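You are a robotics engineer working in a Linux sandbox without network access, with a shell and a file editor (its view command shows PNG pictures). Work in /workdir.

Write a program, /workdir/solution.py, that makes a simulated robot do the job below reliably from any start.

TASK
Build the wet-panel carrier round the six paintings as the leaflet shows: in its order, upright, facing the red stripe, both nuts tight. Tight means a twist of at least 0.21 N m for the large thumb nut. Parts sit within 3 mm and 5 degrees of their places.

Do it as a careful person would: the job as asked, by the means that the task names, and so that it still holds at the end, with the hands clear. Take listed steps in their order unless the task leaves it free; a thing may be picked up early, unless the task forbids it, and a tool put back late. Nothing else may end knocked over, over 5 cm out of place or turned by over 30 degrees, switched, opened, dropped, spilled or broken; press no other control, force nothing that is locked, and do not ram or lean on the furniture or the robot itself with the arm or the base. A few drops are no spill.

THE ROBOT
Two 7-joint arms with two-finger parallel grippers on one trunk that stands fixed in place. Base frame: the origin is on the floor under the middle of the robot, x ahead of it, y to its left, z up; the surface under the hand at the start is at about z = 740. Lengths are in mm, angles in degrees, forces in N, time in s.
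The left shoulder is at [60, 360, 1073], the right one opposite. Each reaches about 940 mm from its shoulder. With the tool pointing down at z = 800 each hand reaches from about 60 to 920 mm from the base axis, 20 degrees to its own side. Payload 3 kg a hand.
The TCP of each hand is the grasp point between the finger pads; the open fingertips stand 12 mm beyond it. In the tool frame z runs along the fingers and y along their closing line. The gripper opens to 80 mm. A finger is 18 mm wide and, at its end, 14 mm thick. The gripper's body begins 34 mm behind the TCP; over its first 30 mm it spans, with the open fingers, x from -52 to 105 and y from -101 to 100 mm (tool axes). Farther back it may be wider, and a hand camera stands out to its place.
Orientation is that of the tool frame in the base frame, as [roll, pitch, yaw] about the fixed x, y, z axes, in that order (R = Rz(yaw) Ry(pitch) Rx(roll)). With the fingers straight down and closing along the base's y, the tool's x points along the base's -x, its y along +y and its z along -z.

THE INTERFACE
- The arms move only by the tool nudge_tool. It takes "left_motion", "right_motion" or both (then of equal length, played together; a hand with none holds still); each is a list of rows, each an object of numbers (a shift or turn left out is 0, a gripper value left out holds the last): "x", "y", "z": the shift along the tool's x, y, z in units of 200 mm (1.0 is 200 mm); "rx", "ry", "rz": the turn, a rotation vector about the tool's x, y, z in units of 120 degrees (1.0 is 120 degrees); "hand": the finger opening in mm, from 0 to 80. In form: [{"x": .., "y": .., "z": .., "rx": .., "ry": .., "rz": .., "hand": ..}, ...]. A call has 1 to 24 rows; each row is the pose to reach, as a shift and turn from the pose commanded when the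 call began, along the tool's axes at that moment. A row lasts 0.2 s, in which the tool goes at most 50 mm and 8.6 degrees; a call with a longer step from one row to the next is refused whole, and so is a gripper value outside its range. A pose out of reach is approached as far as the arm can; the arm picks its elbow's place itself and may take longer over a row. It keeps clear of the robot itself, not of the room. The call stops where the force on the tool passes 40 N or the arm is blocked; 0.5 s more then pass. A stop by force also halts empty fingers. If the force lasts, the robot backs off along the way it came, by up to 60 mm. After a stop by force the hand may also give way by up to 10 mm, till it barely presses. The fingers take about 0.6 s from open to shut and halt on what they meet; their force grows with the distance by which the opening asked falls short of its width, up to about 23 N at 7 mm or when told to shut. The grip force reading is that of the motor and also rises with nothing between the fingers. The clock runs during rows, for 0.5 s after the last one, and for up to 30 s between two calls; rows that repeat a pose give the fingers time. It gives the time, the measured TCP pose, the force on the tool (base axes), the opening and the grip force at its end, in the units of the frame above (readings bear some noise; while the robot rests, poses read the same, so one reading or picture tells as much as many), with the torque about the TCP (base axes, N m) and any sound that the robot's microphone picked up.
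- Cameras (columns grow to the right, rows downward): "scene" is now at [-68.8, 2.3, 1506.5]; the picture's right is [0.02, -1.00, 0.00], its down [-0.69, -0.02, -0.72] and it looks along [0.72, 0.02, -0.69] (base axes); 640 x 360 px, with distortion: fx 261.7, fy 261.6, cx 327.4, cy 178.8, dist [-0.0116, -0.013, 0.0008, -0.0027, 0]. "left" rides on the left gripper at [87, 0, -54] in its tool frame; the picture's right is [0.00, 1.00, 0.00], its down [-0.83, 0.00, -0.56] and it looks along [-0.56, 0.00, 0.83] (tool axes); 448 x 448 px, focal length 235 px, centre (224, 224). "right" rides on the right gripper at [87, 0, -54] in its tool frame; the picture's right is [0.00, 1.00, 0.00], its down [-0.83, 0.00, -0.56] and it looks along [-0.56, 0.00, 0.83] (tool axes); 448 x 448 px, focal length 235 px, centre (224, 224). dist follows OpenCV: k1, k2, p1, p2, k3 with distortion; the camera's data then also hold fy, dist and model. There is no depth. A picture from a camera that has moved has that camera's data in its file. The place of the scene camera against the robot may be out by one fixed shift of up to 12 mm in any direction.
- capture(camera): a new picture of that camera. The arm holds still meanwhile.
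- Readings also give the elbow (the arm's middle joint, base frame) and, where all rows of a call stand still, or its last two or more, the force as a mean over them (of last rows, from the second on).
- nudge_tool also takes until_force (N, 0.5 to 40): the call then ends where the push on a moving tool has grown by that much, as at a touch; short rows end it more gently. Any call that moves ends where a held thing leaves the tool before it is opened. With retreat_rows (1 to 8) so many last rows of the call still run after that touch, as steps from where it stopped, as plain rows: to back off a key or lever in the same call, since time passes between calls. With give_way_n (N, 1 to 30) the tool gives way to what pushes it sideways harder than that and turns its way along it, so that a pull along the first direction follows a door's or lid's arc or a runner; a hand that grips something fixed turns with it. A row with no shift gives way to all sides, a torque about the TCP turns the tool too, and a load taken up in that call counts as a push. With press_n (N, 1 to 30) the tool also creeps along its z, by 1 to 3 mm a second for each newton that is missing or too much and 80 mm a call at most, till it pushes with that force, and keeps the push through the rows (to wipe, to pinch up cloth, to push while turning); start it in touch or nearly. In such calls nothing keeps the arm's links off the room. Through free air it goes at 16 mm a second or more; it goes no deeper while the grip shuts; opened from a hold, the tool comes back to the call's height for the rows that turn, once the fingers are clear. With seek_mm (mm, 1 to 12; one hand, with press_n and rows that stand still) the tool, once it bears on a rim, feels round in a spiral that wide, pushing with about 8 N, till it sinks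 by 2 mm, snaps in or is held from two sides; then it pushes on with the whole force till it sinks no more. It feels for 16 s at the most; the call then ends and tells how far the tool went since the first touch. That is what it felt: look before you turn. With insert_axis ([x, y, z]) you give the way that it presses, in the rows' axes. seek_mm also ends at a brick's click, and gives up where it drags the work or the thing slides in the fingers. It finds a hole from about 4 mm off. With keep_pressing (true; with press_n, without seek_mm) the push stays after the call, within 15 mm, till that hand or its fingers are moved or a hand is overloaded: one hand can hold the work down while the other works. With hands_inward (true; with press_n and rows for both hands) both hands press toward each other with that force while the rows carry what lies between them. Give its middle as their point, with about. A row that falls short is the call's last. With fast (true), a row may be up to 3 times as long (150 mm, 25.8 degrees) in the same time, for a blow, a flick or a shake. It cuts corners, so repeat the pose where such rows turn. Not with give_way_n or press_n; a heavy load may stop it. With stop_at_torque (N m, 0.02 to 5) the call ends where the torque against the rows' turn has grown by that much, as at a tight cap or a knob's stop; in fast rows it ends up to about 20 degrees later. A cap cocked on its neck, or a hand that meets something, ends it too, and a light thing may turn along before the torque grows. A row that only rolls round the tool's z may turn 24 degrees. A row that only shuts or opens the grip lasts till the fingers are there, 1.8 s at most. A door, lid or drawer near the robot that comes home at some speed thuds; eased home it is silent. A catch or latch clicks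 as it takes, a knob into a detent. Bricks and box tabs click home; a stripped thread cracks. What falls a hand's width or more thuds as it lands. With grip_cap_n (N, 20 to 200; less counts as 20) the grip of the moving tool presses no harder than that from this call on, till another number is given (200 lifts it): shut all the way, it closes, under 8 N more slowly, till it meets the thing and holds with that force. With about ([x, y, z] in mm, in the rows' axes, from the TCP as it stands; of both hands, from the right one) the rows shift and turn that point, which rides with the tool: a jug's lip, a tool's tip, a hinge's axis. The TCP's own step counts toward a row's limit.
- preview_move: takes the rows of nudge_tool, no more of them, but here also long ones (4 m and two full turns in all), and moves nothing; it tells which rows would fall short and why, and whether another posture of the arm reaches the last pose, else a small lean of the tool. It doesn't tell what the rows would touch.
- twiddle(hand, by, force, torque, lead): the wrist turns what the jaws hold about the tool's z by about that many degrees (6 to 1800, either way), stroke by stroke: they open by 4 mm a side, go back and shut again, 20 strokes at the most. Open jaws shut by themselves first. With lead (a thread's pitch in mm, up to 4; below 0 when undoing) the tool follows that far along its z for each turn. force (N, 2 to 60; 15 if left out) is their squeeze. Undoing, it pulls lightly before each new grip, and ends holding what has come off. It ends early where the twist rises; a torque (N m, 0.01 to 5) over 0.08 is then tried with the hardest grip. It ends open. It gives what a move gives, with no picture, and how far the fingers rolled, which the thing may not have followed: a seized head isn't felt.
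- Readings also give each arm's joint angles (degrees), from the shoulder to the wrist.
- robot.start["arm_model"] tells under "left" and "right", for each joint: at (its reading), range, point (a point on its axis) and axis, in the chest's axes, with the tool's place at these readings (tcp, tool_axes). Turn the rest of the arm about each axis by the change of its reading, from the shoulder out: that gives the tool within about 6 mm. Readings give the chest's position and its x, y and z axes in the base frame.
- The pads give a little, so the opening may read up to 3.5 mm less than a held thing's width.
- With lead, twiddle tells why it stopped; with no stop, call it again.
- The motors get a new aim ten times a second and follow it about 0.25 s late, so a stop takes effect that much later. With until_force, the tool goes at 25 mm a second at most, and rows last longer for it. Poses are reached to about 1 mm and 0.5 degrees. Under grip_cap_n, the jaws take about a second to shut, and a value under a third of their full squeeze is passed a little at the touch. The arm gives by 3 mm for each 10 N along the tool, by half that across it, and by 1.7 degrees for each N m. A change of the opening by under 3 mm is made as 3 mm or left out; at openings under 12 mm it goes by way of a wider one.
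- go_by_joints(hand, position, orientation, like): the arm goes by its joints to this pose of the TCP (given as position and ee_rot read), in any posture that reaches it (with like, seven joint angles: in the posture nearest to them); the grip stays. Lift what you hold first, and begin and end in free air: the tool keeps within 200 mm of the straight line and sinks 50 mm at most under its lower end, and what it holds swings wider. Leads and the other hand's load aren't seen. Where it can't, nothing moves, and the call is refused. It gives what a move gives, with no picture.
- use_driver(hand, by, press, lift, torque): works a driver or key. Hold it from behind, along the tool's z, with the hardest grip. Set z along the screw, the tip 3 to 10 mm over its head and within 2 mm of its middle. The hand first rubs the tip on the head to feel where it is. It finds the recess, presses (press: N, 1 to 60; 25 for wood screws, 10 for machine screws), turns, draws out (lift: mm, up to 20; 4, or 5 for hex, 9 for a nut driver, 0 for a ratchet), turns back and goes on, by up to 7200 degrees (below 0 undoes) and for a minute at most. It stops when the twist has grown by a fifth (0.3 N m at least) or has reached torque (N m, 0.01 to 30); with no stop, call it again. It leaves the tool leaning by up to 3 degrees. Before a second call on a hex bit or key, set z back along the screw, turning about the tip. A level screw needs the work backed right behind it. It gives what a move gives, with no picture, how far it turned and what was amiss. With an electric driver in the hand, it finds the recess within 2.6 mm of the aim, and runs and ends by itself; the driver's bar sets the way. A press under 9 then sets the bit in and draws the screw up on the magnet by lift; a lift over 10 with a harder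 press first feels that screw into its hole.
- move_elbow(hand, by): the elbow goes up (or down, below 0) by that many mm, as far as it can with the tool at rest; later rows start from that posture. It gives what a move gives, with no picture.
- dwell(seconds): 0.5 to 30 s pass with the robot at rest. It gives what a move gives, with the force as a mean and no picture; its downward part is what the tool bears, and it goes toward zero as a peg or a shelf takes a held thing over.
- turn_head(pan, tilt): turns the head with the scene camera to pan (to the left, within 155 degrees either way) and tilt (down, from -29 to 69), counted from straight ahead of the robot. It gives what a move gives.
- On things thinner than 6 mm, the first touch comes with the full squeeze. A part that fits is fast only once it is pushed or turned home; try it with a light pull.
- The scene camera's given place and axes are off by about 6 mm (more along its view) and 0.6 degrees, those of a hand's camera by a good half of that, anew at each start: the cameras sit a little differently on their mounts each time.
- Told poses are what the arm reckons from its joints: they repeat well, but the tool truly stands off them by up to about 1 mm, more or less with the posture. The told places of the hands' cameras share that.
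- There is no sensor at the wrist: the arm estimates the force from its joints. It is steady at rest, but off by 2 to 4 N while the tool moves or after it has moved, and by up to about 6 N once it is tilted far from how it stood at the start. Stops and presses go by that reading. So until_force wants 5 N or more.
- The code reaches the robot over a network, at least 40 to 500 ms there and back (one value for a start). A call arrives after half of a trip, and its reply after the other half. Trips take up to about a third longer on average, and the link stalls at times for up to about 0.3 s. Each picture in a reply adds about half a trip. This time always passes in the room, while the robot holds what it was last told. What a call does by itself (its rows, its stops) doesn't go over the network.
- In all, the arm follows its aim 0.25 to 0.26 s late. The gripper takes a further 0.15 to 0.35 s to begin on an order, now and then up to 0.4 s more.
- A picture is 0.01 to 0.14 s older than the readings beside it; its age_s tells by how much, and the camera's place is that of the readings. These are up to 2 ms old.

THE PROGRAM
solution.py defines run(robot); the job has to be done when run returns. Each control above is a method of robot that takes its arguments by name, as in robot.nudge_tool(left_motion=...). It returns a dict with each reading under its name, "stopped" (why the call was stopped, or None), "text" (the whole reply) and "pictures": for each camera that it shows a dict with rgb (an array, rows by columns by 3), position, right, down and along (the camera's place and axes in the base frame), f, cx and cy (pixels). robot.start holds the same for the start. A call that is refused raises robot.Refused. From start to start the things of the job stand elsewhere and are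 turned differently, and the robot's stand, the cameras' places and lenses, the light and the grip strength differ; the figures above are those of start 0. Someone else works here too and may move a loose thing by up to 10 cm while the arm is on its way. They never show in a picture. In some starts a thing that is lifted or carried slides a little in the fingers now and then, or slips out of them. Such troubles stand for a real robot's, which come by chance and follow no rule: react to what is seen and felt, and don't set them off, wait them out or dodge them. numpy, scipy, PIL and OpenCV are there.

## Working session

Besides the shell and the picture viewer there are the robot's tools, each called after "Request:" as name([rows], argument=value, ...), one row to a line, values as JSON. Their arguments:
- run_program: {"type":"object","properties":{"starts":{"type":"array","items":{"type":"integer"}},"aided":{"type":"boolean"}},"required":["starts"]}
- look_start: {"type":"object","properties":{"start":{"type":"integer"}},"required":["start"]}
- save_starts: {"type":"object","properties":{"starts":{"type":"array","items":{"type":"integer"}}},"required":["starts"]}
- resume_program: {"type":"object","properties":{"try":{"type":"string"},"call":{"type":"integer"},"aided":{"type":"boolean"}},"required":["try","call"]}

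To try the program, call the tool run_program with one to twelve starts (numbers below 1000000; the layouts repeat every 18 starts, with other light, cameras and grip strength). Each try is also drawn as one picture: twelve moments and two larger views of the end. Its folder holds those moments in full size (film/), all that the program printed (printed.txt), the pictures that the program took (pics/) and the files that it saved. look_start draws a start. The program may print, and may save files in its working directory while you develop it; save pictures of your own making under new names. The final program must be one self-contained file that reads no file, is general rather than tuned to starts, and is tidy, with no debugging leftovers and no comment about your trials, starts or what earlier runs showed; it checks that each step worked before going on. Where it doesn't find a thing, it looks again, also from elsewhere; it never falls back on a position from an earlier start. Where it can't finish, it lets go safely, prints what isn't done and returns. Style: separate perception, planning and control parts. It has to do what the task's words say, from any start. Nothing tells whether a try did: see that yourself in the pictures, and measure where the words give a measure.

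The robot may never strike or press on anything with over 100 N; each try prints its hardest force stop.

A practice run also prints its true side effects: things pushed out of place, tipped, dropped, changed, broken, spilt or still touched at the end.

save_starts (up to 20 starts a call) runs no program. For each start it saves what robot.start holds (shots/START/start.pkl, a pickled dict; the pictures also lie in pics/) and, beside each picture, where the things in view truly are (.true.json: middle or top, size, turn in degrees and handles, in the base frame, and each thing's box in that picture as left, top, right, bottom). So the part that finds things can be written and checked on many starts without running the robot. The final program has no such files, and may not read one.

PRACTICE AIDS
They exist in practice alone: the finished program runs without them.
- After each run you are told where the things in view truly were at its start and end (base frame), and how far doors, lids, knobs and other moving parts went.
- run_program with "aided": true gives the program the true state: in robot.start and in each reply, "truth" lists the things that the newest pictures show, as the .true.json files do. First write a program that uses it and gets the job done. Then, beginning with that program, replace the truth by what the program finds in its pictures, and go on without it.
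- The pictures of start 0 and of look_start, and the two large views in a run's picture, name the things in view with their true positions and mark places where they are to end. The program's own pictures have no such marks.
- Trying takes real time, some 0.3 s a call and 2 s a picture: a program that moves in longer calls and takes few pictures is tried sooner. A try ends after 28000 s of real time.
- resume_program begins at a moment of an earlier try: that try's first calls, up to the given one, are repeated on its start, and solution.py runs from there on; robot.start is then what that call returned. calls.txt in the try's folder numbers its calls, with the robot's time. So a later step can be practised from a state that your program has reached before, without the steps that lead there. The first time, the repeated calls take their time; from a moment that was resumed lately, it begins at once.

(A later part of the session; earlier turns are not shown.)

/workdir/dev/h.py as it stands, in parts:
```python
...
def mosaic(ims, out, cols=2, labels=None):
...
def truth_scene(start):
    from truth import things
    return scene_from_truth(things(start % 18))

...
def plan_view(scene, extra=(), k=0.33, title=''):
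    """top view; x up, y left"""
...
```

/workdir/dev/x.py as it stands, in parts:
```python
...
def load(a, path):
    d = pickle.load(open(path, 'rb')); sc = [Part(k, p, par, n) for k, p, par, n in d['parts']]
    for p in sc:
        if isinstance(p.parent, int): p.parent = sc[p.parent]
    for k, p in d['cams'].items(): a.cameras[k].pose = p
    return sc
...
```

```bash
cd /workdir && cat src/d_geometry.py && cat src/f_control.py
```

```text
# =====================================================================================
# Planning: reach and clearance
# =====================================================================================

SIDE = {"left": 1.0, "right": -1.0}
DOWN = np.diag([-1.0, 1.0, -1.0, 1.0])


def tool_pose(x, y, z, yaw=0.0, lean=0.0):
    """A tool that points down. At yaw 0 its camera looks along x; a lean lowers the camera's side."""
    return frame(x, y, z, yaw, -lean) @ DOWN


def shoulder(hand):
    return np.array([60.0, 360.0 * SIDE[hand], 1073.0])


def swing_and_yaw(hand, pose):
    """The tool's lean as a rotation vector, and its yaw counted the way round that the wrist allows."""
    axis = np.cross(-Z, pose[:3, 2])
    swing = unit(axis + 1e-12) * np.degrees(np.arctan2(np.linalg.norm(axis), -pose[2, 2]))
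    yaw = yaw_of(from_twist(np.r_[0, 0, 0, -swing]) @ pose @ DOWN)
    away = pose[:3, 3] - shoulder(hand)
    middle = np.degrees(np.arctan2(away[1], away[0])) - 45 * SIDE[hand]
    return swing, middle + wrap(yaw - middle)


def forearm(hand, pose):
    """The wrist's middle and the way from it to the flange, with the elbow up."""
    along = pose[:3, 2]
    flange = pose[:3, 3] - 207 * along
    heading = unit((flange - shoulder(hand)) * [1, 1, 0]) - 0.45 * Z
    outward = unit(heading - (heading @ along) * along)
    return flange - 88 * outward, outward, unit(heading)


def reach_left(hand, pose):
    """How much is to spare at the nearest of the arm's limits, in mm; a degree of a joint counts as 3."""
    wrist, outward, heading = forearm(hand, pose)
    along = pose[:3, 2]
    stretch = np.linalg.norm(wrist - shoulder(hand))
    roll = np.degrees(np.arctan2(np.cross(-pose[:3, 0], outward) @ along, -pose[:3, 0] @ outward))
    bend = np.degrees(np.arccos(heading @ along))
    return min(719 - stretch, stretch - 230, 3 * (160 - abs(wrap(roll + 45 * SIDE[hand]))), 3 * (bend - 12))


def blend(hand, start, end, share):
    """A pose on the straight way between two poses of a tool."""
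    (swing0, yaw0), (swing1, yaw1) = swing_and_yaw(hand, start), swing_and_yaw(hand, end)
    if np.linalg.norm(to_twist(inverse(start) @ end)[3:]) < 25:
        yaw1 = yaw0 + wrap(yaw1 - yaw0)
    place = start[:3, 3] + share * (end[:3, 3] - start[:3, 3])
    return from_twist(np.r_[place, swing0 + share * (swing1 - swing0)]) @ frame(yaw=yaw0 + share * (yaw1 - yaw0)) @ DOWN


def way(hand, poses, step, turn):
    """Poses along the given ones, at most a step and a turn apart; the first is left out."""
    result = []
    for start, end in zip(poses, poses[1:]):
        sample = np.abs(to_twist(inverse(start) @ blend(hand, start, end, 0.01))) * 100
        count = int(np.ceil(max(np.linalg.norm(sample[:3]) / step, np.linalg.norm(sample[3:]) / turn, 1e-3)))
        result += [blend(hand, start, end, (k + 1) / count) for k in range(count)]
    return result


class Linkage:
    """The joints of one arm."""

    def __init__(self, model, chest):
        self.at, self.limits = np.array(model["at"]), np.array(model["range"])
        self.points, self.axes = apply(chest, model["point"]), unit(np.array(model["axis"]) @ chest[:3, :3].T)
        tool = np.eye(4)
        tool[:3, :3], tool[:3, 3] = Rotation.from_matrix(np.transpose(model["tool_axes"])).as_matrix(), model["tcp"]
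        self.tool = chest @ tool

    def forward(self, angles):
        """The tool's pose at these joint angles, and its shift and turn for a degree of each joint."""
        turns = Rotation.from_rotvec(self.axes * (angles - self.at)[:, None], degrees=True).as_matrix()
        chain, points, axes = np.eye(4), [], []
        for turn, point, axis in zip(turns, self.points, self.axes):
            points.append(apply(chain, point))
            axes.append(chain[:3, :3] @ axis)
            chain = chain @ np.r_[np.c_[turn, point - turn @ point], [[0, 0, 0, 1]]]
        pose = chain @ self.tool
        return pose, np.c_[np.radians(np.cross(axes, pose[:3, 3] - np.array(points))), axes].T

    def easy_posture(self, hand, pose):
        """The joint angles for a pose with the elbow straight above the line from shoulder to wrist."""
        angles, moved = np.array([0.0, 10, 0, 115, 0, 55, 0]), [0, 1, 3, 4, 5, 6]
        for goal in way(hand, [self.forward(angles)[0], pose], 150.0, 25.0) + [pose] * 4:
            now, rates = self.forward(angles)
            miss = np.r_[goal[:3, 3] - now[:3, 3], to_twist(goal @ inverse(now))[3:]]
            rates = rates[:, moved]
            angles[moved] += np.linalg.solve(rates.T @ rates + 0.01 * np.eye(6), rates.T @ miss)
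        return np.clip(angles, *self.limits.T)


class Solids:
    """Boxes placed in the room."""

    def __init__(self, placed):
        placed = list(placed) or [(frame(z=-1000), np.zeros((1, 2, 3)))]
        self.middle = np.concatenate([apply(pose, boxes.mean(1)) for pose, boxes in placed])
        self.half = np.concatenate([(boxes[:, 1] - boxes[:, 0]) / 2 for _, boxes in placed])
        self.axes = np.concatenate([np.tile(pose[:3, :3].T, (len(boxes), 1, 1)) for pose, boxes in placed])

    @classmethod
    def of_parts(cls, parts, tools=None):
        return cls((part.world(tools), part.shape.hull) for part in parts)

    def lowest(self):
        return (self.middle[:, 2] - (np.abs(self.axes[:, :, 2]) * self.half).sum(1)).min()

    def gap_to(self, other, enough=60.0):
        """The gap to other solids, never taken too large and no larger than enough; below 0 they overlap."""
        offset = other.middle[None] - self.middle[:, None]
        radii = np.linalg.norm(self.half, axis=1)[:, None] + np.linalg.norm(other.half, axis=1)
        i, j = np.nonzero(np.linalg.norm(offset, axis=2) < radii + enough)
        if not len(i):
            return enough
        mine, theirs = self.axes[i], other.axes[j]
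        crossed = np.cross(mine[:, :, None], theirs[:, None]).reshape(-1, 9, 3)
        size = np.linalg.norm(crossed, axis=2, keepdims=True)
        tests = np.concatenate([mine, theirs, crossed / np.maximum(size, 1e-3)], axis=1)
        spans = [(np.abs(tests @ axes.transpose(0, 2, 1)) * half[:, None]).sum(2)
                 for axes, half in ((mine, self.half[i]), (theirs, other.half[j]))]
        apart = np.abs((tests * offset[i, j][:, None]).sum(2)) - spans[0] - spans[1]
        apart[:, 6:][size[..., 0] < 1e-3] = -1e3
        return min(apart.max(1).min(), enough)


def arm_boxes(hand, pose):
    """The wrist and the forearm, roughly."""
    wrist = forearm(hand, pose)[0]
    line = wrist - shoulder(hand)
    length = np.clip(np.linalg.norm(line), 200, 718)
    ahead = (length ** 2 + 327 ** 2 - 393 ** 2) / (2 * length)
    across = unit(np.cross(Z, line))
    elbow = shoulder(hand) + ahead * unit(line) + np.sqrt(327 ** 2 - ahead ** 2) * np.cross(unit(line), across)
    link = np.eye(4)
    link[:3] = np.column_stack([unit(elbow - wrist), across, np.cross(unit(elbow - wrist), across), wrist])
    return [(pose, np.array([[(-50, -50, -290), (50, 50, -215)]], float)),
            (link, np.array([[(-55, -70, -55), (393, 70, 55)]], float))]


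def other(hand):
    return HANDS[1 - HANDS.index(hand)]


class Room:
    """What one hand, and what it holds, has to keep clear of."""

    def __init__(self, hand, parts, tools, gaps, neighbours=None):
        """neighbours are the poses of the other hand to reckon with; its present one if left out."""
        self.hand, self.gap = hand, gaps[hand]
        self.load = [part for part in parts if part.holder == hand]
        self.things = Solids.of_parts([part for part in parts if part.holder is None])
        second, placed = other(hand), []
        for pose in [tools[second]] if neighbours is None else neighbours:
            placed += [(pose, finger_boxes(gaps[second])), (pose, PALM_BOXES)] + arm_boxes(second, pose)
            placed += [(part.world({second: pose}), part.shape.hull) for part in parts if part.holder == second]
        self.neighbour = Solids(placed)

    def spare(self, pose, gap=None, loaded=True):
        """The room that is left at a pose, from the things, the table and, less a margin, the other arm."""
        placed = [(pose, finger_boxes(self.gap if gap is None else gap)), (pose, PALM_BOXES)]
        placed += [(part.world({self.hand: pose}), part.shape.hull) for part in self.load if loaded]
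        solids = Solids(placed)
        return min(solids.gap_to(self.things), solids.lowest() - TABLE + 3,
                   Solids(placed + arm_boxes(self.hand, pose)).gap_to(self.neighbour) - 10)

    def clear(self, poses, wanted):
        return all(self.spare(pose) >= wanted for pose in poses)

    def routes(self, start, goal, linkage, angles):
        """Ways to a goal over the top of things, the lowest first: a rise, a swing and a descent.

        Each is given as the two poses aloft and the joint angles to swing to, or None for a straight swing.
        """
        near = min(self.spare(start) - 2, self.spare(goal) - 2, 15.0)
        for margin, by_joints in ((35.0, True), (25.0, False), (12.0, True), (5.0, False)):
            for height in np.arange(min(start[2, 3], goal[2, 3]), 1200, 40):
                first, last = self._aloft(start, height), self._aloft(goal, height)
                posture = linkage.easy_posture(self.hand, last) if by_joints else None
                if by_joints:
                    shares = np.linspace(0, 1, int(np.abs(posture - angles).max() / 4) + 3)
                    leaving = angles + linkage.easy_posture(self.hand, first) - linkage.easy_posture(self.hand, start)
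                    swing = [linkage.forward(leaving + share * (posture - leaving))[0] for share in shares]
                else:
                    swing = way(self.hand, [first, last], 25.0, 10.0)
                ends = way(self.hand, [start, first], 15.0, 10.0) + way(self.hand, [goal, last], 15.0, 10.0)
                if self.clear(swing, margin) and self.clear(ends, min(near, margin)):
                    yield first, last, posture
                    break

    def _aloft(self, pose, height):
        """The pose raised to a height and, if need be, drawn in toward the shoulder."""
        pose = raised(pose, max(height - pose[2, 3], 0))
        line = forearm(self.hand, pose)[0] - shoulder(self.hand)
        return frame(*(-unit(line * [1, 1, 0]) * 1.2 * max(np.linalg.norm(line) - 712, 0))) @ pose


def look_pose(target, distance, heading, elevation):
    """The tool pose from which its camera looks at a point, with that heading and from that angle above."""
    pose = tool_pose(0, 0, 0, heading, 55.8 - elevation)
    eye = pose @ CAMERA_MOUNT
    pose[:3, 3] = np.asarray(target) - distance * eye[:3, 2] - eye[:3, 3]
    return pose


def viewpoints(room, target, headings, distances=(250, 300, 350), elevations=(32, 42, 55)):
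    """Tool poses from which the hand can look at a point, the best first; headings are the best ways to look."""
    choices = itertools.product(headings, (0, -18, 18, -36, 36), enumerate(distances), enumerate(elevations))
    for heading, off, (_, distance), (_, elevation) in sorted(choices, key=lambda c: abs(c[1]) / 20 + c[2][0] + c[3][0]):
        pose = look_pose(target, distance, heading + off, elevation)
        if reach_left(room.hand, pose) > 15 and pose[0, 3] > 280 and room.spare(pose, 80) > 20:
            yield pose


# =====================================================================================
# Control
# =====================================================================================

class Trouble(Exception):
    """A step didn't go as planned."""


class Arms:
    """Moves the two hands and keeps their latest readings."""

    ROWS = 22

    def __init__(self, robot):
        self.robot = robot
        self.cameras = {name: Camera(name) for name in HANDS + ("scene",)}
        chest = np.eye(4)
        chest[:3, :3], chest[:3, 3] = np.transpose(robot.start["chest axes"]), robot.start["chest position"]
        self.linkages = {hand: Linkage(robot.start["arm_model"][hand], chest) for hand in HANDS}
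        self.aims = {}
        self._read(robot.start)

    def _read(self, reply):
        self.reply, self.stopped = reply, bool(reply.get("stopped"))
        self.tools = {hand: frame(*reply[hand + "_position"], *reply[hand + "_ee_rot"][::-1]) for hand in HANDS}
        self.gaps = {hand: reply[hand + "_finger_gap"] for hand in HANDS}
        self.angles = {hand: np.array(reply[hand + "_joint angles"], float) for hand in HANDS}
        self.forces = {hand: np.array(reply[hand + "_contact_force"], float) for hand in HANDS}
        for hand, tool in self.tools.items():
            miss = to_twist(inverse(self.aims.get(hand, tool)) @ tool)
            if hand not in self.aims or np.linalg.norm(miss[:3]) > 3 or np.linalg.norm(miss[3:]) > 1:
                self.aims[hand] = tool

    def _nudge(self, hand, poses, gap=None, **options):
        rows = []
        for pose in poses:
            values = to_twist(inverse(self.aims[hand]) @ pose) / [200, 200, 200, 120, 120, 120]
            rows.append(dict(zip(("x", "y", "z", "rx", "ry", "rz"), map(float, values))))
            if gap is not None:
                rows[-1]["hand"] = float(gap)
        reply = self.robot.nudge_tool(**{hand + "_motion": rows}, **options)
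        start, self.aims[hand] = self.aims[hand], poses[-1]
        self._read(reply)
        if self.stopped or "press_n" in options:
            self.aims[hand] = self.tools[hand]
        if self.stopped and "until_force" in options:
            line = poses[-1][:3, 3] - start[:3, 3]
            share = (self.tools[hand][:3, 3] - start[:3, 3]) @ line / max(line @ line, 1e-6)
            self.aims[hand] = blend(hand, start, poses[-1], np.clip(share, 0, 1))

    def follow(self, hand, poses, step=45.0, turn=7.5, gap=None, **options):
        """Takes the tool through the poses. False if a stop ended the move."""
        rows = way(hand, [self.aims[hand]] + list(poses), step, turn)
        for first in range(0, len(rows), self.ROWS):
            self._nudge(hand, rows[first:first + self.ROWS], gap, **options)
            if self.stopped:
                return False
        return True

    def move(self, hand, *poses, **options):
        """A move through free air, which has to arrive."""
        if not self.follow(hand, poses, **options):
            raise Trouble(f"the {hand} hand was stopped on its way")
        if np.linalg.norm(self.tools[hand][:3, 3] - poses[-1][:3, 3]) > 6:
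            raise Trouble(f"the {hand} hand fell short")

    def swing(self, hand, pose, posture):
        """A move by the joints. False if the robot refuses it."""
        angles = Rotation.from_matrix(pose[:3, :3]).as_euler("xyz", degrees=True)
        try:
            reply = self.robot.go_by_joints(hand=hand, position=pose[:3, 3].tolist(), orientation=angles.tolist(),
                                            like=posture.tolist())
        except self.robot.Refused:
            return False
        self.aims[hand] = pose
        self._read(reply)
        if self.stopped:
            raise Trouble(f"the {hand} hand was stopped on its way")
        return True

    def travel(self, room, goal, gap=None):
        """Takes a hand to a pose anywhere in its reach."""
        hand = room.hand
        if np.abs(to_twist(inverse(self.aims[hand]) @ goal) / [8, 8, 8, 1, 1, 1]).max() < 12:
            if room.clear(way(hand, [self.aims[hand], goal], 15.0, 10.0), min(room.spare(goal) - 2, 15)):
                return self.move(hand, goal, gap=gap)
        for first, last, posture in room.routes(self.aims[hand], goal, self.linkages[hand], self.angles[hand]):
            if np.abs(first - self.aims[hand]).max() > 2:
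                self.move(hand, first)
            if posture is None:
                self.move(hand, last)
            if posture is None or self.swing(hand, last, posture):
                return self.move(hand, goal, gap=gap)
        raise Trouble(f"the {hand} hand has no clear way")

    def feel(self, hand, pose, force=6.0, step=4.0):
        """Moves gently toward a pose. True if the tool met something first."""
        return not self.follow(hand, [pose], step=step, turn=2.0, until_force=force)

    def settle(self, hand, pose, point=(0, 0, 0), tolerance=0.25, tries=8):
        """Brings a point of the tool over its goal. The joints land in small steps, so the aim is varied till one fits."""
        aim = pose
        for attempt in range(tries):
            self.move(hand, raised(aim, 1.2 * (attempt % 2)), step=15.0, turn=3.0)
            miss = (apply(self.tools[hand], point) - apply(pose, point)) * [1, 1, 0]
            if np.linalg.norm(miss) < tolerance:
                break
            aim = frame(*(-0.6 * miss)) @ aim
        self.aims[hand] = self.tools[hand]

    def press_down(self, hand, depth, force=8.0, step=1.5):
        """Lowers the tool by a depth, and follows where a chamfer leads it aside. Returns the depth left to go."""
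        bottom = self.tools[hand][2, 3] - depth
        for _ in range(5):
            before = self.tools[hand][2, 3]
            if not self.feel(hand, raised(self.aims[hand], bottom - self.aims[hand][2, 3]), force, step):
                break
            if before - self.tools[hand][2, 3] < 0.7:
                break
            aside = (self.tools[hand][:3, 3] - self.aims[hand][:3, 3]) * [1, 1, 0]
            self.follow(hand, [frame(*aside) @ self.aims[hand]])
        return self.tools[hand][2, 3] - bottom

    def grip(self, hand, gap):
        self._nudge(hand, [self.aims[hand]], gap)
        return self.gaps[hand]

    def rest(self, seconds=0.5):
        self._read(self.robot.dwell(seconds=seconds))

    def picture(self, name):
        self.rest()
        picture = self.robot.capture(camera=name)["pictures"][name]
        return View(self.cameras[name], picture, self.tools, self.gaps)
```

```bash
cd /workdir && for f in x e5 e8 e10 e11 e12 e13 h; do echo "#### $f"; cat dev/$f.py; done; cat dev/mk.sh dev/lg.sh dev/truth.py dev/show.py dev/ov.py
```

```text
#### x
# ---- development harness (never part of the final file)
import pickle, time
np.set_printoptions(precision=2, suppress=True, linewidth=200)
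SHOTS = []
def log(*a):
    open('log.txt', 'a').write(' '.join(map(str, a)) + '\n')
def desc(T):
    e = Rotation.from_matrix(T[:3, :3]).as_euler('xyz', degrees=True)
    return '(%.2f %.2f %.2f | yaw %.2f p %.2f r %.2f)' % (*T[:3, 3], e[2], e[1], e[0])
class Spy:
    def __init__(s, robot): s.r = robot; s.start = robot.start; s.start.setdefault('arm_model', pickle.load(open('/workdir/shots/3/start.pkl', 'rb'))['arm_model']); s.Refused = robot.Refused; s.n = 0; s.last = robot.start
    def __getattr__(s, name):
        f = getattr(s.r, name)
        def call(**kw):
            s.n += 1
            try: rep = f(**kw)
            except s.Refused as e: log('  #%d REFUSED' % s.n, name, e); raise
            if name == 'capture':
                rep['readings'] = {k: v for k, v in s.last.items() if k not in ('pictures', 'truth', 'text', 'arm_model')}
                SHOTS.append((str(s.n), kw['camera'], rep)); log('  #%d capture %s shot %d' % (s.n, kw['camera'], len(SHOTS) - 1))
            elif name != 'preview_move':
                s.last = rep
                if name != 'dwell':
                    h = kw.get('hand') or ('left' if 'left_motion' in kw else 'right')
                    log('  #%d %s %s' % (s.n, name[:5], h[0]), len(kw.get(h + '_motion', [])), {k: (np.round(v) if k == 'like' else v) for k, v in kw.items() if 'motion' not in k and k not in ('hand', 'position', 'orientation')} or '', rep[h + '_position'], rep[h + '_ee_rot'], 'F', rep[h + '_contact_force'], 'M', rep[h + '_moment'], 'gap', rep[h + '_finger_gap'], 'q', np.round(rep[h + '_joint angles']).astype(int), 't', rep['t'], rep['stopped'] or '')
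                    extra = [l for l in rep['text'].split('\n') if not l.startswith(('t:', 'left_', 'right_', 'chest', 'head', 'left j', 'right j', 'truth', 'stops so far'))]
                    if extra: log('     ', ' | '.join(extra)[:500])
            return rep
        return call
def save_shots(): pickle.dump(SHOTS, open('shots.pkl', 'wb'))
def truth_scene(start):
    import sys; sys.path.insert(0, '/workdir/dev')
    from truth import things
    T = things(start % 18)
    kinds = {'carrier floor': 'floor', 'grooved end wall': 'wall', 'plywood guard': 'guard', 'landscape painting': 'painting', 'clamping bar': 'bar', 'carrying handle': 'handle', 'large thumb nut': 'nut'}
    out = []
    for t in T:
        if t['name'] not in kinds: continue
        k = kinds[t['name']]
        z = t['foot_top_z'][0] + (TENON if k == 'wall' else 0)
        p = Part(k, frame(t['centre'][0], t['centre'][1], z, t['yaw'])); out.append(p)
        if k == 'wall': out.append(Part('stand', frame(t['centre'][0], t['centre'][1], TABLE, t['yaw'])))
        if k == 'guard': out.append(Part('rack', p.pose @ frame(0, -SLOT_Y[0], -SLOT_FLOOR)))
    return out
PARK = {h: tool_pose(330, 620 * SIDE[h], 1100) for h in HANDS}
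VIEW_SLACK = (.5, .5, .5, .06, .06, .06)
def survey(a, start):
    sc = truth_scene(start); V = []
    for h in HANDS: a.move(h, raised(a.tools[h], 1080 - a.tools[h][2, 3]), PARK[h])
    for h in HANDS:
        s = SIDE[h]
        for x, y, z, yaw, pitch in ((480, 520, 1100, -10, -10), (600, 330, 1080, -70, -10), (620, 130, 1100, -30, -20), (600, 130, 1080, 60, -10)):
            a.move(h, tool_pose(x, y * s + 50, z, yaw * s, pitch)); V.append(a.picture(h))
        a.move(h, PARK[h])
    fr = {p: (3, 3, 0, 0, 0, 2) for p in sc}; fr.update({a.cameras[h]: (3, 3, 3, .4, .4, .4) for h in HANDS})
    refine(V, sc, fr, tolerances=(4, 3, 2, 1))
    fr.update({v: VIEW_SLACK for v in V}); refine(V, sc, fr, tolerances=(1, .7))
    for h in HANDS: log(h, to_twist(a.cameras[h].pose))
    return sc
def dump(a, sc, name):
    idx = {p: i for i, p in enumerate(sc)}
    pickle.dump(dict(parts=[(p.kind, p.pose, idx.get(p.parent, p.parent) if p.parent is not None else None, p.name) for p in sc], cams={k: c.pose for k, c in a.cameras.items()}), open(name + '.pkl', 'wb'))
    log('=== dump', name, 'at call', a.robot.n)
def load(a, path):
    d = pickle.load(open(path, 'rb')); sc = [Part(k, p, par, n) for k, p, par, n in d['parts']]
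    for p in sc:
        if isinstance(p.parent, int): p.parent = sc[p.parent]
    for k, p in d['cams'].items(): a.cameras[k].pose = p
    return sc
def run(robot):
    try: test(Spy(robot))
    finally: save_shots()
def kind(sc, k, key=lambda p: -p.pose[1, 3]): return sorted([p for p in sc if p.kind == k], key=key)
#### e5
class J:
    def __init__(s, a, sc): s.a, s.sc = a, sc; s.floor = kind(sc, 'floor')[0]
    def room(s, h, without=(), neighbours=None): return Room(h, [p for p in s.sc if p not in without], s.a.tools, s.a.gaps, neighbours)
    def travel(s, h, goal, gap=None):
        t = time.time(); s.a.travel(s.room(h), goal, gap)
    def pick(s, h, part, G, gap, lift, hover=60):
        a = s.a
        s.travel(h, part.world() @ G @ frame(z=-hover), gap)
        v = a.picture(h); refine([v], s.sc, {part: (3, 3, 0, 0, 0, 2)}); log('pick', part.kind, desc(part.pose), np.round(support([v], s.sc, part), 2), 'room', s.room(h, [part]).spare(part.world() @ G, gap))
        a.move(h, part.world() @ G @ frame(z=-22))
        if a.feel(h, part.world() @ G, 9): log('MET something')
        a.grip(h, 0); part.attach(h, a.tools)
        a.feel(h, raised(a.aims[h], lift), 12)
    def walls(s): return [p for p in s.sc if p.kind == 'wall' and p.parent is s.floor]
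    def wall(s, h, wall, side, flip):
        a, floor = s.a, s.floor
        G = frame(yaw=flip) @ tool_pose(0, -27, WALL_HEIGHT - 1, 90)
        s.pick(h, wall, G, 44, 18)
        seat = frame(side * WALL_X, 0, FLOOR_TOP, 90 + 90 * side)
        goal = lambda up: floor.pose @ seat @ frame(0, 0, up) @ inverse(wall.pose)
        s.travel(h, goal(40)); a.move(h, goal(14))
        v = a.picture(h)
        refine([v], s.sc, {wall: (.5, 2, 2, 2, .7, .7), floor: (2, 2, 0, 0, 0, 1), v: VIEW_SLACK}, tolerances=(3, 2, 1, .7))
        a.settle(h, goal(11), apply(wall.pose, (0, 0, -TENON)), 0.5, 4)
        left = a.press_down(h, wall.world(a.tools)[2, 3] - TABLE - FLOOR_TOP + 1)
        log('wall seated', left, desc(inverse(floor.pose @ seat) @ wall.world(a.tools)))
        a.grip(h, 30); wall.parent, wall.pose = floor, seat
        a.move(h, raised(a.aims[h], 60))
    def watch(s, o, target, headings, poses):
        room = s.room(o, neighbours=poses)
        p = next(viewpoints(room, target, headings)); s.travel(o, p, 80)
    def groove(s, k):
        """frame of groove k's mouth, from the fitted walls"""
        ends = sorted((apply(w.pose, (2, GROOVE_Y[k] * np.sign(w.pose[0, 0]), WALL_HEIGHT)) for w in s.walls()), key=lambda p: p[0])
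        d = ends[1] - ends[0]
        return s.floor.pose @ frame(*((ends[0] + ends[1]) / 2), np.degrees(np.arctan2(d[1], d[0])))
    def fit(s, part, hands, do_search=False):
        V = [s.a.picture(h) for h in hands]
        if do_search: search(V, s.sc, part, (6, 0, 8, 0, 8, 0), (1, 1, 1, 1, .7, 1))
        fr = {part: (3, .4, 3, .7, 3, .7), s.floor: (1.5, 1.5, 0, 0, 0, .7), **{w: (.3, .3, .1, .1, .3, .2) for w in s.walls()}, **{v: VIEW_SLACK for v in V}}
        err = refine(V, s.sc, fr, tolerances=(2.5, 1.5, 1, .7))
        log('fit', desc(part.pose), err[part], np.round(support(V, s.sc, part), 2), 'floor', desc(s.floor.pose), [np.round(support(V, s.sc, w), 2) for w in s.walls()], [to_twist(v.pose)[:3] for v in V])
        return V
#### e8
def tr(a, name):
    for t in a.robot.last.get('truth', []):
        if name in t['name']: log('   truth', t['centre'], t['yaw'], t['tilt'], t['foot_top_z'])
def own(s, h, part, tag=''):
    v = s.a.picture(h); before = part.pose
    fr = {part: (2, .2, 2, .5, 2, .5), s.floor: (1.5, 1.5, 0, 0, 0, .7), **{w: (.4, .3, .1, .1, .3, .1) for w in s.walls()}, v: VIEW_SLACK}
    err = refine([v], s.sc, fr, tolerances=(2.5, 1.5, 1, .7))
    log('own', tag, part.shift_since(before), err[part], np.round(support([v], s.sc, part), 2), 'floor', desc(s.floor.pose), [np.round(support([v], s.sc, w), 2) for w in s.walls()])
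    return v
def insert(s, h, part, k, depth, o=None, ex=0, ey=0):
    a = s.a
    H = part.shape.bounds[1][2]
    flip = frame(yaw=0 if abs(wrap(yaw_of(part.world(a.tools)) - yaw_of(s.floor.pose))) < 90 else 180)
    near = np.sign(apply(inverse(part.pose), CAMERA_MOUNT[:3, 3])[0])
    def goal(up, dx, tilt):
        return s.groove(k) @ flip @ frame(near * (75 + dx + ex), ey, up) @ frame(pitch=near * tilt) @ frame(-near * 75) @ inverse(part.pose)
    corner = lambda: apply(part.pose, (near * 75, 0, 0))
    a.move(h, goal(5, -2.3, 3.5), step=15); own(s, h, part, 'above')
    a.settle(h, goal(2.5, -2.3, 3.5), corner(), 0.35, 5)
    off = inverse(goal(2.5, -2.3, 3.5)) @ a.tools[h]
    log('met', a.feel(h, raised(a.aims[h], -8), 7, 1.5)); own(s, h, part, 'corner in')
    if o: a.picture(o)
    log('met', not a.follow(h, [goal(-5.5, 1.2, 3.5), goal(-5.5, 1.2, 0)], step=1.5, turn=.7, until_force=7)); own(s, h, part, 'level')
    if o: a.picture(o)
    log('met', not a.follow(h, [goal(-9, 0, 0), goal(-depth, 0, 0)], step=4, until_force=7)); own(s, h, part, 'down')
    if o: a.picture(o)
    a.grip(h, 12); part.parent, part.pose = s.floor, frame(0, GROOVE_Y[k], FLOOR_TOP) @ flip
    if o: a.picture(o)
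    a.picture(h)
    a.move(h, raised(a.aims[h], 900 - min(a.aims[h][2, 3], 870)))
#### e10
def fitheld(s, h, part, fr, tag=''):
    v = s.a.picture(h); before = part.pose; fb = s.floor.pose
    err = refine([v], s.sc, {part: fr, s.floor: (1, 1, 0, 0, 0, .5), **{w: (.4, .3, .1, .1, .3, .1) for w in s.walls()}, v: VIEW_SLACK}, tolerances=(3, 2, 1, .7))
    log('own', tag, part.shift_since(before), err[part], np.round(support([v], s.sc, part), 2), 'floor', s.floor.shift_since(fb)[[0, 1, 5]], np.round(support([v], s.sc, s.floor), 2))
#### e11
def onto(j, h, bar, seat, opening):
    a = j.a
    f = max((0, 180), key=lambda f: reach_left(h, j.floor.pose @ frame(0, 0, ROD_TOP, f) @ inverse(bar.pose)))
    def goal(up, dy=0): return j.floor.pose @ frame(0, dy, ROD_TOP + up, f) @ inverse(bar.pose)
    j.travel(h, goal(20, 45)); fitheld(j, h, bar, (1, .3, 1, .5, 1, .3), 'beside')
    a.move(h, goal(6), step=15); fitheld(j, h, bar, (1, .3, 1, .5, 1, .3), 'above')
    a.settle(h, goal(2.5), apply(bar.pose, (0, 0, 0)), .4, 4)
    log('left', a.press_down(h, bar.world(a.tools)[2, 3] - TABLE - seat + .5, 7, 2)); fitheld(j, h, bar, (1, .3, 1, .5, 2, .3), 'down')
    a.grip(h, opening); bar.parent, bar.pose = j.floor, frame(0, 0, seat, f); a.move(h, raised(a.aims[h], 70))
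#### e12
def tw(a, h, **kw):
    rep = a.robot.twiddle(hand=h, **kw); a._read(rep); log('keys', [k for k in rep if not k.startswith(('left', 'right'))]); v = a.picture(h)
    log('   T', [(t['name'][-4:], t['centre'], t['tilt'], t['yaw']) for t in SHOTS[-1][2]['truth'] if t['name'] in ('clamping bar', 'carrier floor') or (t['name'] == 'large thumb nut' and t['centre'][2] > 800)])
    return v
def over(j, h, nut, side, yaw, up):
    a = j.a
    for i in range(1):
        v = a.picture(h); search([v], j.sc, j.floor, (4, 4, 0, 0, 0, 2), (.7, .7, 1, 1, 1, .4)); refine([v], j.sc, {nut: (.2, .2, 2, 0, 0, 0), j.floor: (2, 2, 0, 0, 0, 1)}); log('nut', desc(nut.pose), np.round(support([v], j.sc, nut), 2), desc(j.floor.pose))
        a.move(h, j.floor.pose @ tool_pose(*nut.pose[:2, 3], nut.pose[2, 3] + up, yaw))
#### e13
def test(robot):
    a = Arms(robot); sc = load(a, '/workdir/runs/026_start3/s13.pkl'); j = J(a, sc); h = 'right'
    nut = [p for p in sc if p.kind == 'nut' and p.pose[0, 3] < 0][0]
    over(j, h, nut, -1, 0, 21)
    P = lambda y, up=15, dx=0: j.floor.pose @ tool_pose(-ROD_X + dx, 0, 137 + up, y)
    def say(y):
        m = a.reply['right_moment'][2]; F = a.forces[h]; a.picture(h); T = SHOTS[-1][2]['truth']
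        log('Y', y, 'tool %.1f' % (yaw_of(a.tools[h] @ DOWN) - 9), 'Mz', m, 'F', F, 'gap', a.gaps[h], [(t['yaw'], t['centre'][:2]) if 'floor' in t['name'] else t['yaw'] for t in T if t['name'] == 'carrier floor' or (t['name'] == 'large thumb nut' and t['centre'][0] < 600)])
    def turn(to, n, up=15, dx=0, **kw):
        y0 = yaw_of(a.aims[h] @ DOWN) - yaw_of(j.floor.pose)
        a._nudge(h, [P(y0 + (to - y0) * (k + 1) / n, up, dx) for k in range(n)], **kw)
    def loosen():
        a.grip(h, 38); over(j, h, nut, -1, 0, 20); nut.pose = frame(-ROD_X, 0, 137); a.move(h, P(-40)); a.grip(h, 0); turn(35, 10); say('loose'); a.grip(h, 38)
    for name, up, n, kw in (('deep', 13, 10, {}), ('17', 17, 10, {}), ('shallow', 20, 10, {})):
        loosen()
        for i in range(2):
            a.move(h, P(44, up)); a.grip(h, 0); turn(-44, n, up, **kw); say((name, i)); a.grip(h, 38)
    for up in (20, 18):
        loosen(); a.move(h, P(0, up))
        for i in range(2):
            rep = robot.twiddle(hand=h, by=180, force=60 if i else 15, torque=1.0, lead=1.0); a._read(rep); say(('twiddle', up, rep['stopped']))
            a.move(h, P(0, up))
    a.move(h, P(0, 21)); a.grip(h, 0)
    for up in range(20, 12, -1): a.follow(h, [P(0, up)]); log('Y push', up, a.tools[h][2, 3] - TABLE - 137, a.forces[h])
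#### h
"""offline helpers"""
import pickle, glob, os, sys
import numpy as np
_src = ''.join(open(f).read() for f in sorted(glob.glob('/workdir/src/[a-z]_*.py')))
exec(compile(_src, 'all', 'exec'), globals())
from PIL import Image, ImageDraw
np.set_printoptions(precision=2, suppress=True, linewidth=200)

def tool_from(rd, h):
    T = frame(*rd[h + '_position'], *rd[h + '_ee_rot'][::-1]); return T

def load_shots(run, cams=None):
    cams = cams or {n: Camera(n) for n in ('left', 'right', 'scene')}
    S = pickle.load(open(f'{run}/shots.pkl', 'rb')); V = []
    for tag, cam, rep in S:
        rd = rep.get('readings')
        tools = {h: tool_from(rd, h) if rd else frame(0, 0, 3000) for h in HANDS}
        gaps = {h: rd[h + '_finger_gap'] if rd else 80 for h in HANDS}
        v = View(cams[cam], rep['pictures'][cam], tools, gaps); v.tag = tag; v.truth = rep.get('truth'); V.append(v)
    return V, cams

def scene_from_truth(T):
    kinds = {'carrier floor': 'floor', 'grooved end wall': 'wall', 'plywood guard': 'guard', 'landscape painting': 'painting', 'clamping bar': 'bar', 'carrying handle': 'handle', 'large thumb nut': 'nut'}
    out = []; seen = set()
    for t in T:
        key = (t['name'], tuple(t['centre']))
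        if t['name'] not in kinds or key in seen: continue
        seen.add(key); k = kinds[t['name']]
        z = t['foot_top_z'][0] + (TENON if k == 'wall' else 0)
        p = Part(k, frame(t['centre'][0], t['centre'][1], z, t['yaw'])); out.append(p)
        if k == 'wall': out.append(Part('stand', frame(t['centre'][0], t['centre'][1], TABLE, t['yaw'])))
        if k == 'guard': out.append(Part('rack', p.pose @ frame(0, -SLOT_Y[0], -SLOT_FLOOR)))
    return out

def overlay(view, scene, parts=None, scale=2, crop=None, found=True):
    im = np.clip(view.rgb, 0, 255).astype(np.uint8).copy()
    edge = cv2.Canny((view.free * 255).astype(np.uint8), 50, 100) > 0
    im[edge] = (255, 0, 255)
    im = cv2.resize(im, None, fx=scale, fy=scale, interpolation=cv2.INTER_CUBIC)
    parts = scene if parts is None else parts
    if parts:
        e = Edges(view, parts, scene, 3)
        if len(e.pixel):
            f, s = e.nearest(np.zeros(len(e.pixel)), 1.0)
            for p, n, ff, ss, w in zip(e.pixel, e.normal, f, s, e.weight):
                t = np.array([n[1], -n[0]]) * 2.0
                ok = ss > 0.4 and abs(ff) < 0.9
                col = (0, 255, 0) if ok else (255, 0, 0) if ss > 0.4 else (0, 0, 255)
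                if w <= 0.151: col = (0, 255, 255)
                a, b = ((p - t + .5) * scale - .5) * 16, ((p + t + .5) * scale - .5) * 16
                cv2.line(im, tuple(a.astype(int).tolist()), tuple(b.astype(int).tolist()), col, 1, cv2.LINE_AA, 4)
    if view.camera.name != 'scene': im = im[::-1, ::-1]
    if crop: im = im[crop[1] * scale:crop[3] * scale, crop[0] * scale:crop[2] * scale]
    return np.ascontiguousarray(im)

def mosaic(ims, out, cols=2, labels=None):
    h = max(i.shape[0] for i in ims); w = max(i.shape[1] for i in ims)
    M = np.zeros((h * ((len(ims) + cols - 1) // cols), w * cols, 3), np.uint8)
    for j, i in enumerate(ims):
        i = np.ascontiguousarray(i)
        if labels: cv2.putText(i, str(labels[j]), (4, 14), cv2.FONT_HERSHEY_SIMPLEX, 0.5, (255, 255, 0), 1, cv2.LINE_AA)
        M[h * (j // cols):h * (j // cols) + i.shape[0], w * (j % cols):w * (j % cols) + i.shape[1]] = i
    Image.fromarray(M).save(out)

def desc(T):
    e = Rotation.from_matrix(T[:3, :3]).as_euler('xyz', degrees=True)
    return '(%.1f %.1f %.1f | yaw %.2f p %.2f r %.2f)' % (*T[:3, 3], e[2], e[1], e[0])

def edge_report(views, scene, part, select, axis, tol=2.5, label=''):
    """least-squares offset (mm) along a local axis of the pieces chosen by select(local points, normals)"""
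    A = []; B = []
    for v in views:
        e = Edges(v, [part], scene, 8)
        if not len(e.pixel): continue
        f, s = e.nearest(np.zeros(len(e.pixel)), tol)
        J = e.jacobian(e.misfit()[1], part)[:, :3]
        ax = axis(e.local) if callable(axis) else np.array(axis, float)
        j = (J * ax).sum(1)
        m = select(e.local) & (s > 0.5) & (e.weight > 0.16) & (abs(j) > 0.5 * np.linalg.norm(J, axis=1))
        A += list(j[m]); B += list(f[m])
    A = np.array(A); B = np.array(B)
    if len(A): print('%-22s n=%3d median %.2f  iqr %.2f' % (label, len(A), np.median(B / A), np.subtract(*np.percentile(B / A, [75, 25]))))
    else: print(label, 'none')

def truth_scene(start):
    from truth import things
    return scene_from_truth(things(start % 18))

def load_state(path, cams):
    d = pickle.load(open(path, 'rb')); sc = [Part(k, p, par, n) for k, p, par, n in d['parts']]
    for p in sc:
        if isinstance(p.parent, int): p.parent = sc[p.parent]
    for k, p in d['cams'].items(): cams[k].pose = p
    return sc
VIEW_SLACK = (.5, .5, .5, .06, .06, .06)

def plan_view(scene, extra=(), k=0.33, title=''):
    """top view; x up, y left"""
    im = np.full((int(800 * k), int(1400 * k), 3), 255, np.uint8)
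    px = lambda P: np.c_[(740 - P[:, 1]) * k, (1080 - P[:, 0]) * k]
    col = dict(floor=(200, 120, 0), wall=(150, 80, 0), guard=(200, 160, 60), painting=(0, 0, 255), bar=(0, 160, 0), handle=(0, 0, 0), nut=(255, 0, 0), stand=(160, 160, 160), rack=(160, 160, 160), leaflet=(200, 0, 200))
    def draw(pose, boxes, c):
        for b in boxes: cv2.polylines(im, [cv2.convexHull((px(apply(pose, box_corners(b))) * 8).astype(np.int32))], True, c, 1, cv2.LINE_AA, 3)
    for h in HANDS: cv2.circle(im, tuple(px(shoulder(h)[None])[0].astype(int).tolist()), int(800 * k), (200, 220, 255), 1)
    for p in scene:
        draw(p.world(), p.shape.hull, col[p.kind])
        if p.kind == 'floor': draw(p.world(), [np.array([(-60, -80, 0), (60, -76, 1.)])], (255, 0, 0))
    for pose, boxes, c in extra: draw(pose, boxes, c)
    cv2.putText(im, title, (4, 14), cv2.FONT_HERSHEY_SIMPLEX, 0.45, (0, 0, 0), 1, cv2.LINE_AA)
    im[-1] = im[:, -1] = 128
    return im
#!/bin/bash
cd /workdir; cat src/[a-z]_*.py dev/x.py "$@" > solution.py; python -m py_compile solution.py
#!/bin/bash
f=$(ls -d /workdir/runs/$(printf %03d $1)_* | tail -1)
grep -v -e capture -e "   truth" $f/log.txt | sed -e 's/ q \[.*\] t / t /'
import json,pickle
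def things(i):
    seen={}
    for c in ['scene','left','right']:
        d=json.load(open(f'/workdir/shots/{i}/pics/000_{c}.true.json'))
        for t in d['things']:
            seen[(t['name'],tuple(t['centre']))]=t
    return list(seen.values())
from h import *
import sys
run=sorted(glob.glob('../runs/%03d_*'%int(sys.argv[1])))[-1]
V,cams=load_shots(run)
idx=[int(i) for i in sys.argv[2].split(',')] if len(sys.argv)>2 and sys.argv[2]!='all' else range(len(V))
scale=int(sys.argv[3]) if len(sys.argv)>3 else 1
crop=[int(i) for i in sys.argv[4].split(',')] if len(sys.argv)>4 else None
for v in V: v.free[:]=True
os.system("rm -f ../tmp/a.png")
ims=[overlay(V[i],[],[],scale,crop) for i in idx]
mosaic(ims,'../tmp/a.png',max(1,min(len(ims),1400//ims[0].shape[1])),labels=[f'{i} {V[i].camera.name} #{V[i].tag}' for i in idx])
from h import *
import sys
# ov.py RUN STATE idx scale crop
run=sorted(glob.glob('../runs/%03d_*'%int(sys.argv[1])))[-1]
V,cams=load_shots(run); sc=load_state(sys.argv[2],cams)
idx=[int(i) for i in sys.argv[3].split(',')]
scale=int(sys.argv[4]); crop=[int(i) for i in sys.argv[5].split(',')] if len(sys.argv)>5 else None
ims=[overlay(V[i],sc,None,scale,crop) for i in idx]
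mosaic(ims,'../tmp/a.png',max(1,min(len(ims),1400//ims[0].shape[1])),labels=[f'{i} {V[i].camera.name} #{V[i].tag}' for i in idx])
```

View /workdir/start0/pics/000_scene.png

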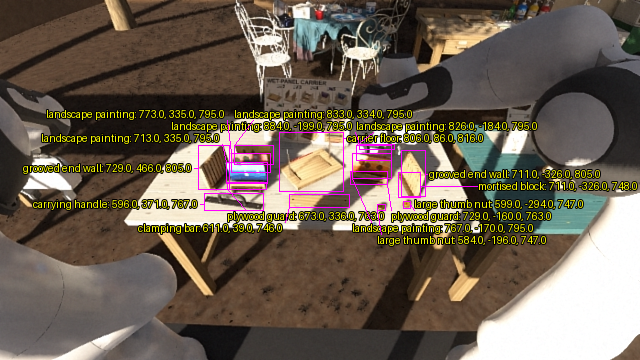

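```bash
cd /workdir && cat dev/t12.py; ls tmp; ls shots/0 shots/0/pics; python3 -c "
import json
for t in json.load(open('shots/0/pics/000_scene.true.json')): print(t)
" | cut -c1-260
```

```text
from h import *
V,cams=load_shots('../runs/012_start3'); v0=V[0]
xs,ys=np.meshgrid(np.arange(340,960,60),np.arange(680,-620,-60),indexing='ij')
P=np.stack([xs,ys,np.full(xs.shape,755.)],-1).reshape(-1,3)
def cover(T):
    eye=T@CAMERA_MOUNT; px,d=v0.project(P,eye); r=np.linalg.norm(P-eye[:3,3],axis=1)
    return v0.shows(px,12)*(d>50)*np.clip((680-r)/150,0,1)
def show(L):
    c=0
    for h in HANDS:
        s=SIDE[h]
        for x,y,z,yaw,lean in L:
            T=tool_pose(x,y*s+50,z,yaw*s,lean); c=c+cover(T); print(round(reach_left(h,T)),end=' ')
    print(); print(np.round(c.reshape(xs.shape)[::-1]).astype(int))
show(((480, 520, 1100, -10, -10), (600, 330, 1080, -70, -10), (620, 130, 1100, -30, -20), (600, 130, 1080, 60, -10)))
show(((470, 470, 1080, 0, -15),(700, 520, 1080, -60, -15), (720, 250, 1080, -80, -15), (470, 120, 1080, -20, -15), (640, 130, 1080, 70, -15)))
show(((520, 450, 1080, 0, -20),(720, 470, 1080, -50, -20), (740, 180, 1080, -60, -20), (500, 130, 1080, -30, -20), (620, 200, 1080, 75, -20)))
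a.png
b.png
fit16.pkl
m0.png
m1.png
m2.png
r0.png
shots/0:
pics
start.pkl

shots/0/pics:
000_left.json
000_left.png
000_left.true.json
000_right.json
000_right.png
000_right.true.json
000_scene.json
000_scene.png
000_scene.true.json
time_s
things
```

```bash
cd /workdir/dev && cat > t13.py <<'E'
from h import *
ims=[plan_view(truth_scene(i),k=0.3,title=str(i)) for i in range(18)]
mosaic(ims,'../tmp/a.png',3)
E
python t13.py; python3 -c "
import json
for t in json.load(open('../shots/0/pics/000_scene.true.json'))['things']: print(t)
" | cut -c1-330; ls ../runs; cat ../runs/009_start3/printed.txt | head -5; ls ../runs/009_start3
```

```text
{'name': 'carrier floor', 'centre': [806.0, 86.0, 816.0], 'size': [232.0, 166.0, 153.0], 'yaw': 127.0, 'tilt': 0, 'foot_top_z': [740.0, 893.0], 'box': [279, 132, 343, 191]}
{'name': 'grooved end wall', 'centre': [729.0, 466.0, 805.0], 'size': [16.0, 152.0, 117.0], 'yaw': -104.0, 'tilt': 0, 'foot_top_z': [747.0, 864.0], 'box': [198, 145, 229, 189]}
{'name': 'plywood guard', 'centre': [673.0, 336.0, 763.0], 'size': [150.0, 4.0, 36.0], 'yaw': -91.0, 'tilt': 0, 'foot_top_z': [745.0, 781.0], 'box': [227, 182, 266, 189]}
{'name': 'grooved end wall', 'centre': [711.0, -326.0, 805.0], 'size': [16.0, 152.0, 117.0], 'yaw': 100.0, 'tilt': 0, 'foot_top_z': [747.0, 864.0], 'box': [401, 150, 425, 196]}
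{'name': 'plywood guard', 'centre': [729.0, -160.0, 763.0], 'size': [150.0, 4.0, 36.0], 'yaw': -104.0, 'tilt': 0, 'foot_top_z': [745.0, 781.0], 'box': [350, 171, 387, 184]}
{'name': 'landscape painting', 'centre': [826.0, -184.0, 795.0], 'size': [150.0, 4.0, 100.0], 'yaw': -104.0, 'tilt': 0, 'foot_top_z': [745.0, 845.0], 'box': [356, 145, 391, 160]}
{'name': 'landscape painting', 'centre': [713.0, 335.0, 795.0], 'size': [150.0, 4.0, 100.0], 'yaw': -91.0, 'tilt': 0, 'foot_top_z': [745.0, 845.0], 'box': [226, 162, 267, 183]}
{'name': 'landscape painting', 'centre': [884.0, -199.0, 795.0], 'size': [150.0, 4.0, 100.0], 'yaw': -104.0, 'tilt': 0, 'foot_top_z': [745.0, 845.0], 'box': [359, 144, 394, 149]}
{'name': 'landscape painting', 'centre': [833.0, 334.0, 795.0], 'size': [150.0, 4.0, 100.0], 'yaw': -91.0, 'tilt': 0, 'foot_top_z': [745.0, 845.0], 'box': [234, 145, 273, 164]}
{'name': 'landscape painting', 'centre': [767.0, -170.0, 795.0], 'size': [150.0, 4.0, 100.0], 'yaw': -104.0, 'tilt': 0, 'foot_top_z': [745.0, 845.0], 'box': [352, 153, 391, 178]}
{'name': 'landscape painting', 'centre': [773.0, 335.0, 795.0], 'size': [150.0, 4.0, 100.0], 'yaw': -91.0, 'tilt': 0, 'foot_top_z': [745.0, 845.0], 'box': [231, 153, 270, 172]}
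{'name': 'clamping bar', 'centre': [611.0, 39.0, 746.0], 'size': [232.0, 48.0, 12.0], 'yaw': 90.0, 'tilt': 0, 'foot_top_z': [740.0, 752.0], 'box': [289, 194, 349, 207]}
{'name': 'carrying handle', 'centre': [596.0, 371.0, 767.0], 'size': [232.0, 26.0, 55.0], 'yaw': 81.0, 'tilt': 0, 'foot_top_z': [740.0, 795.0], 'box': [204, 193, 263, 210]}
{'name': 'large thumb nut', 'centre': [584.0, -196.0, 747.0], 'size': [28.0, 28.0, 14.0], 'yaw': 55.0, 'tilt': 0, 'foot_top_z': [740.0, 754.0], 'box': [377, 204, 385, 210]}
{'name': 'large thumb nut', 'centre': [599.0, -294.0, 747.0], 'size': [28.0, 28.0, 14.0], 'yaw': -66.0, 'tilt': 0, 'foot_top_z': [740.0, 754.0], 'box': [403, 201, 410, 208]}
{'name': 'mortised block', 'centre': [711.0, -326.0, 748.0], 'size': [44.0, 130.0, 16.0], 'yaw': -80.0, 'tilt': 0, 'foot_top_z': [740.0, 756.0], 'box': [398, 172, 420, 197]}
002_start1
003_start0
004_start16
006_start16
007_start0
008_start3
009_start3
010_start8
011_start3
012_start3
013_start3
014_start3
015_start3
016_start3
017_start3
018_start3
019_start3
020_start3
021_start3
022_start3
023_start3
024_start3
025_start3
026_start3
027_start3
028_start3
029_start3
030_start3
move left [ 528.3  240.5 1080. ] -> [ 528.3  240.4 1080.7] rot err 0.10 F [0.6, 1.0, -1.9] gap 80.0 q [7.8, -11.5, 6.2, 130.1, 1.4, 61.3, 13.2] None [] t 1.0
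move left [ 330  620 1100] -> [ 329.3  620.  1099.4] rot err 0.10 F [-1.4, -1.5, -1.5] gap 80.0 q [-14.1, -36.0, -26.1, 145.2, -16.0, 68.8, -29.9] None [] t 3.7
move right [ 538.5 -230.7 1080. ] -> [ 538.3 -231.1 1080.2] rot err 0.00 F [-0.3, 0.0, -0.6] gap 80.0 q [9.7, -9.3, 5.2, 127.8, 0.9, 61.5, 14.4] None [] t 4.7
move right [ 330 -620 1100] -> [ 331.1 -620.4 1099.7] rot err 0.00 F [-0.1, 1.2, -1.7] gap 80.0 q [-13.0, -36.0, -27.0, 145.0, -16.6, 68.8, -29.2] None [] t 8.0
shot 0 scene scene
calls.txt
film
film.png
pics
printed.txt
shots.pkl
solution.py
```

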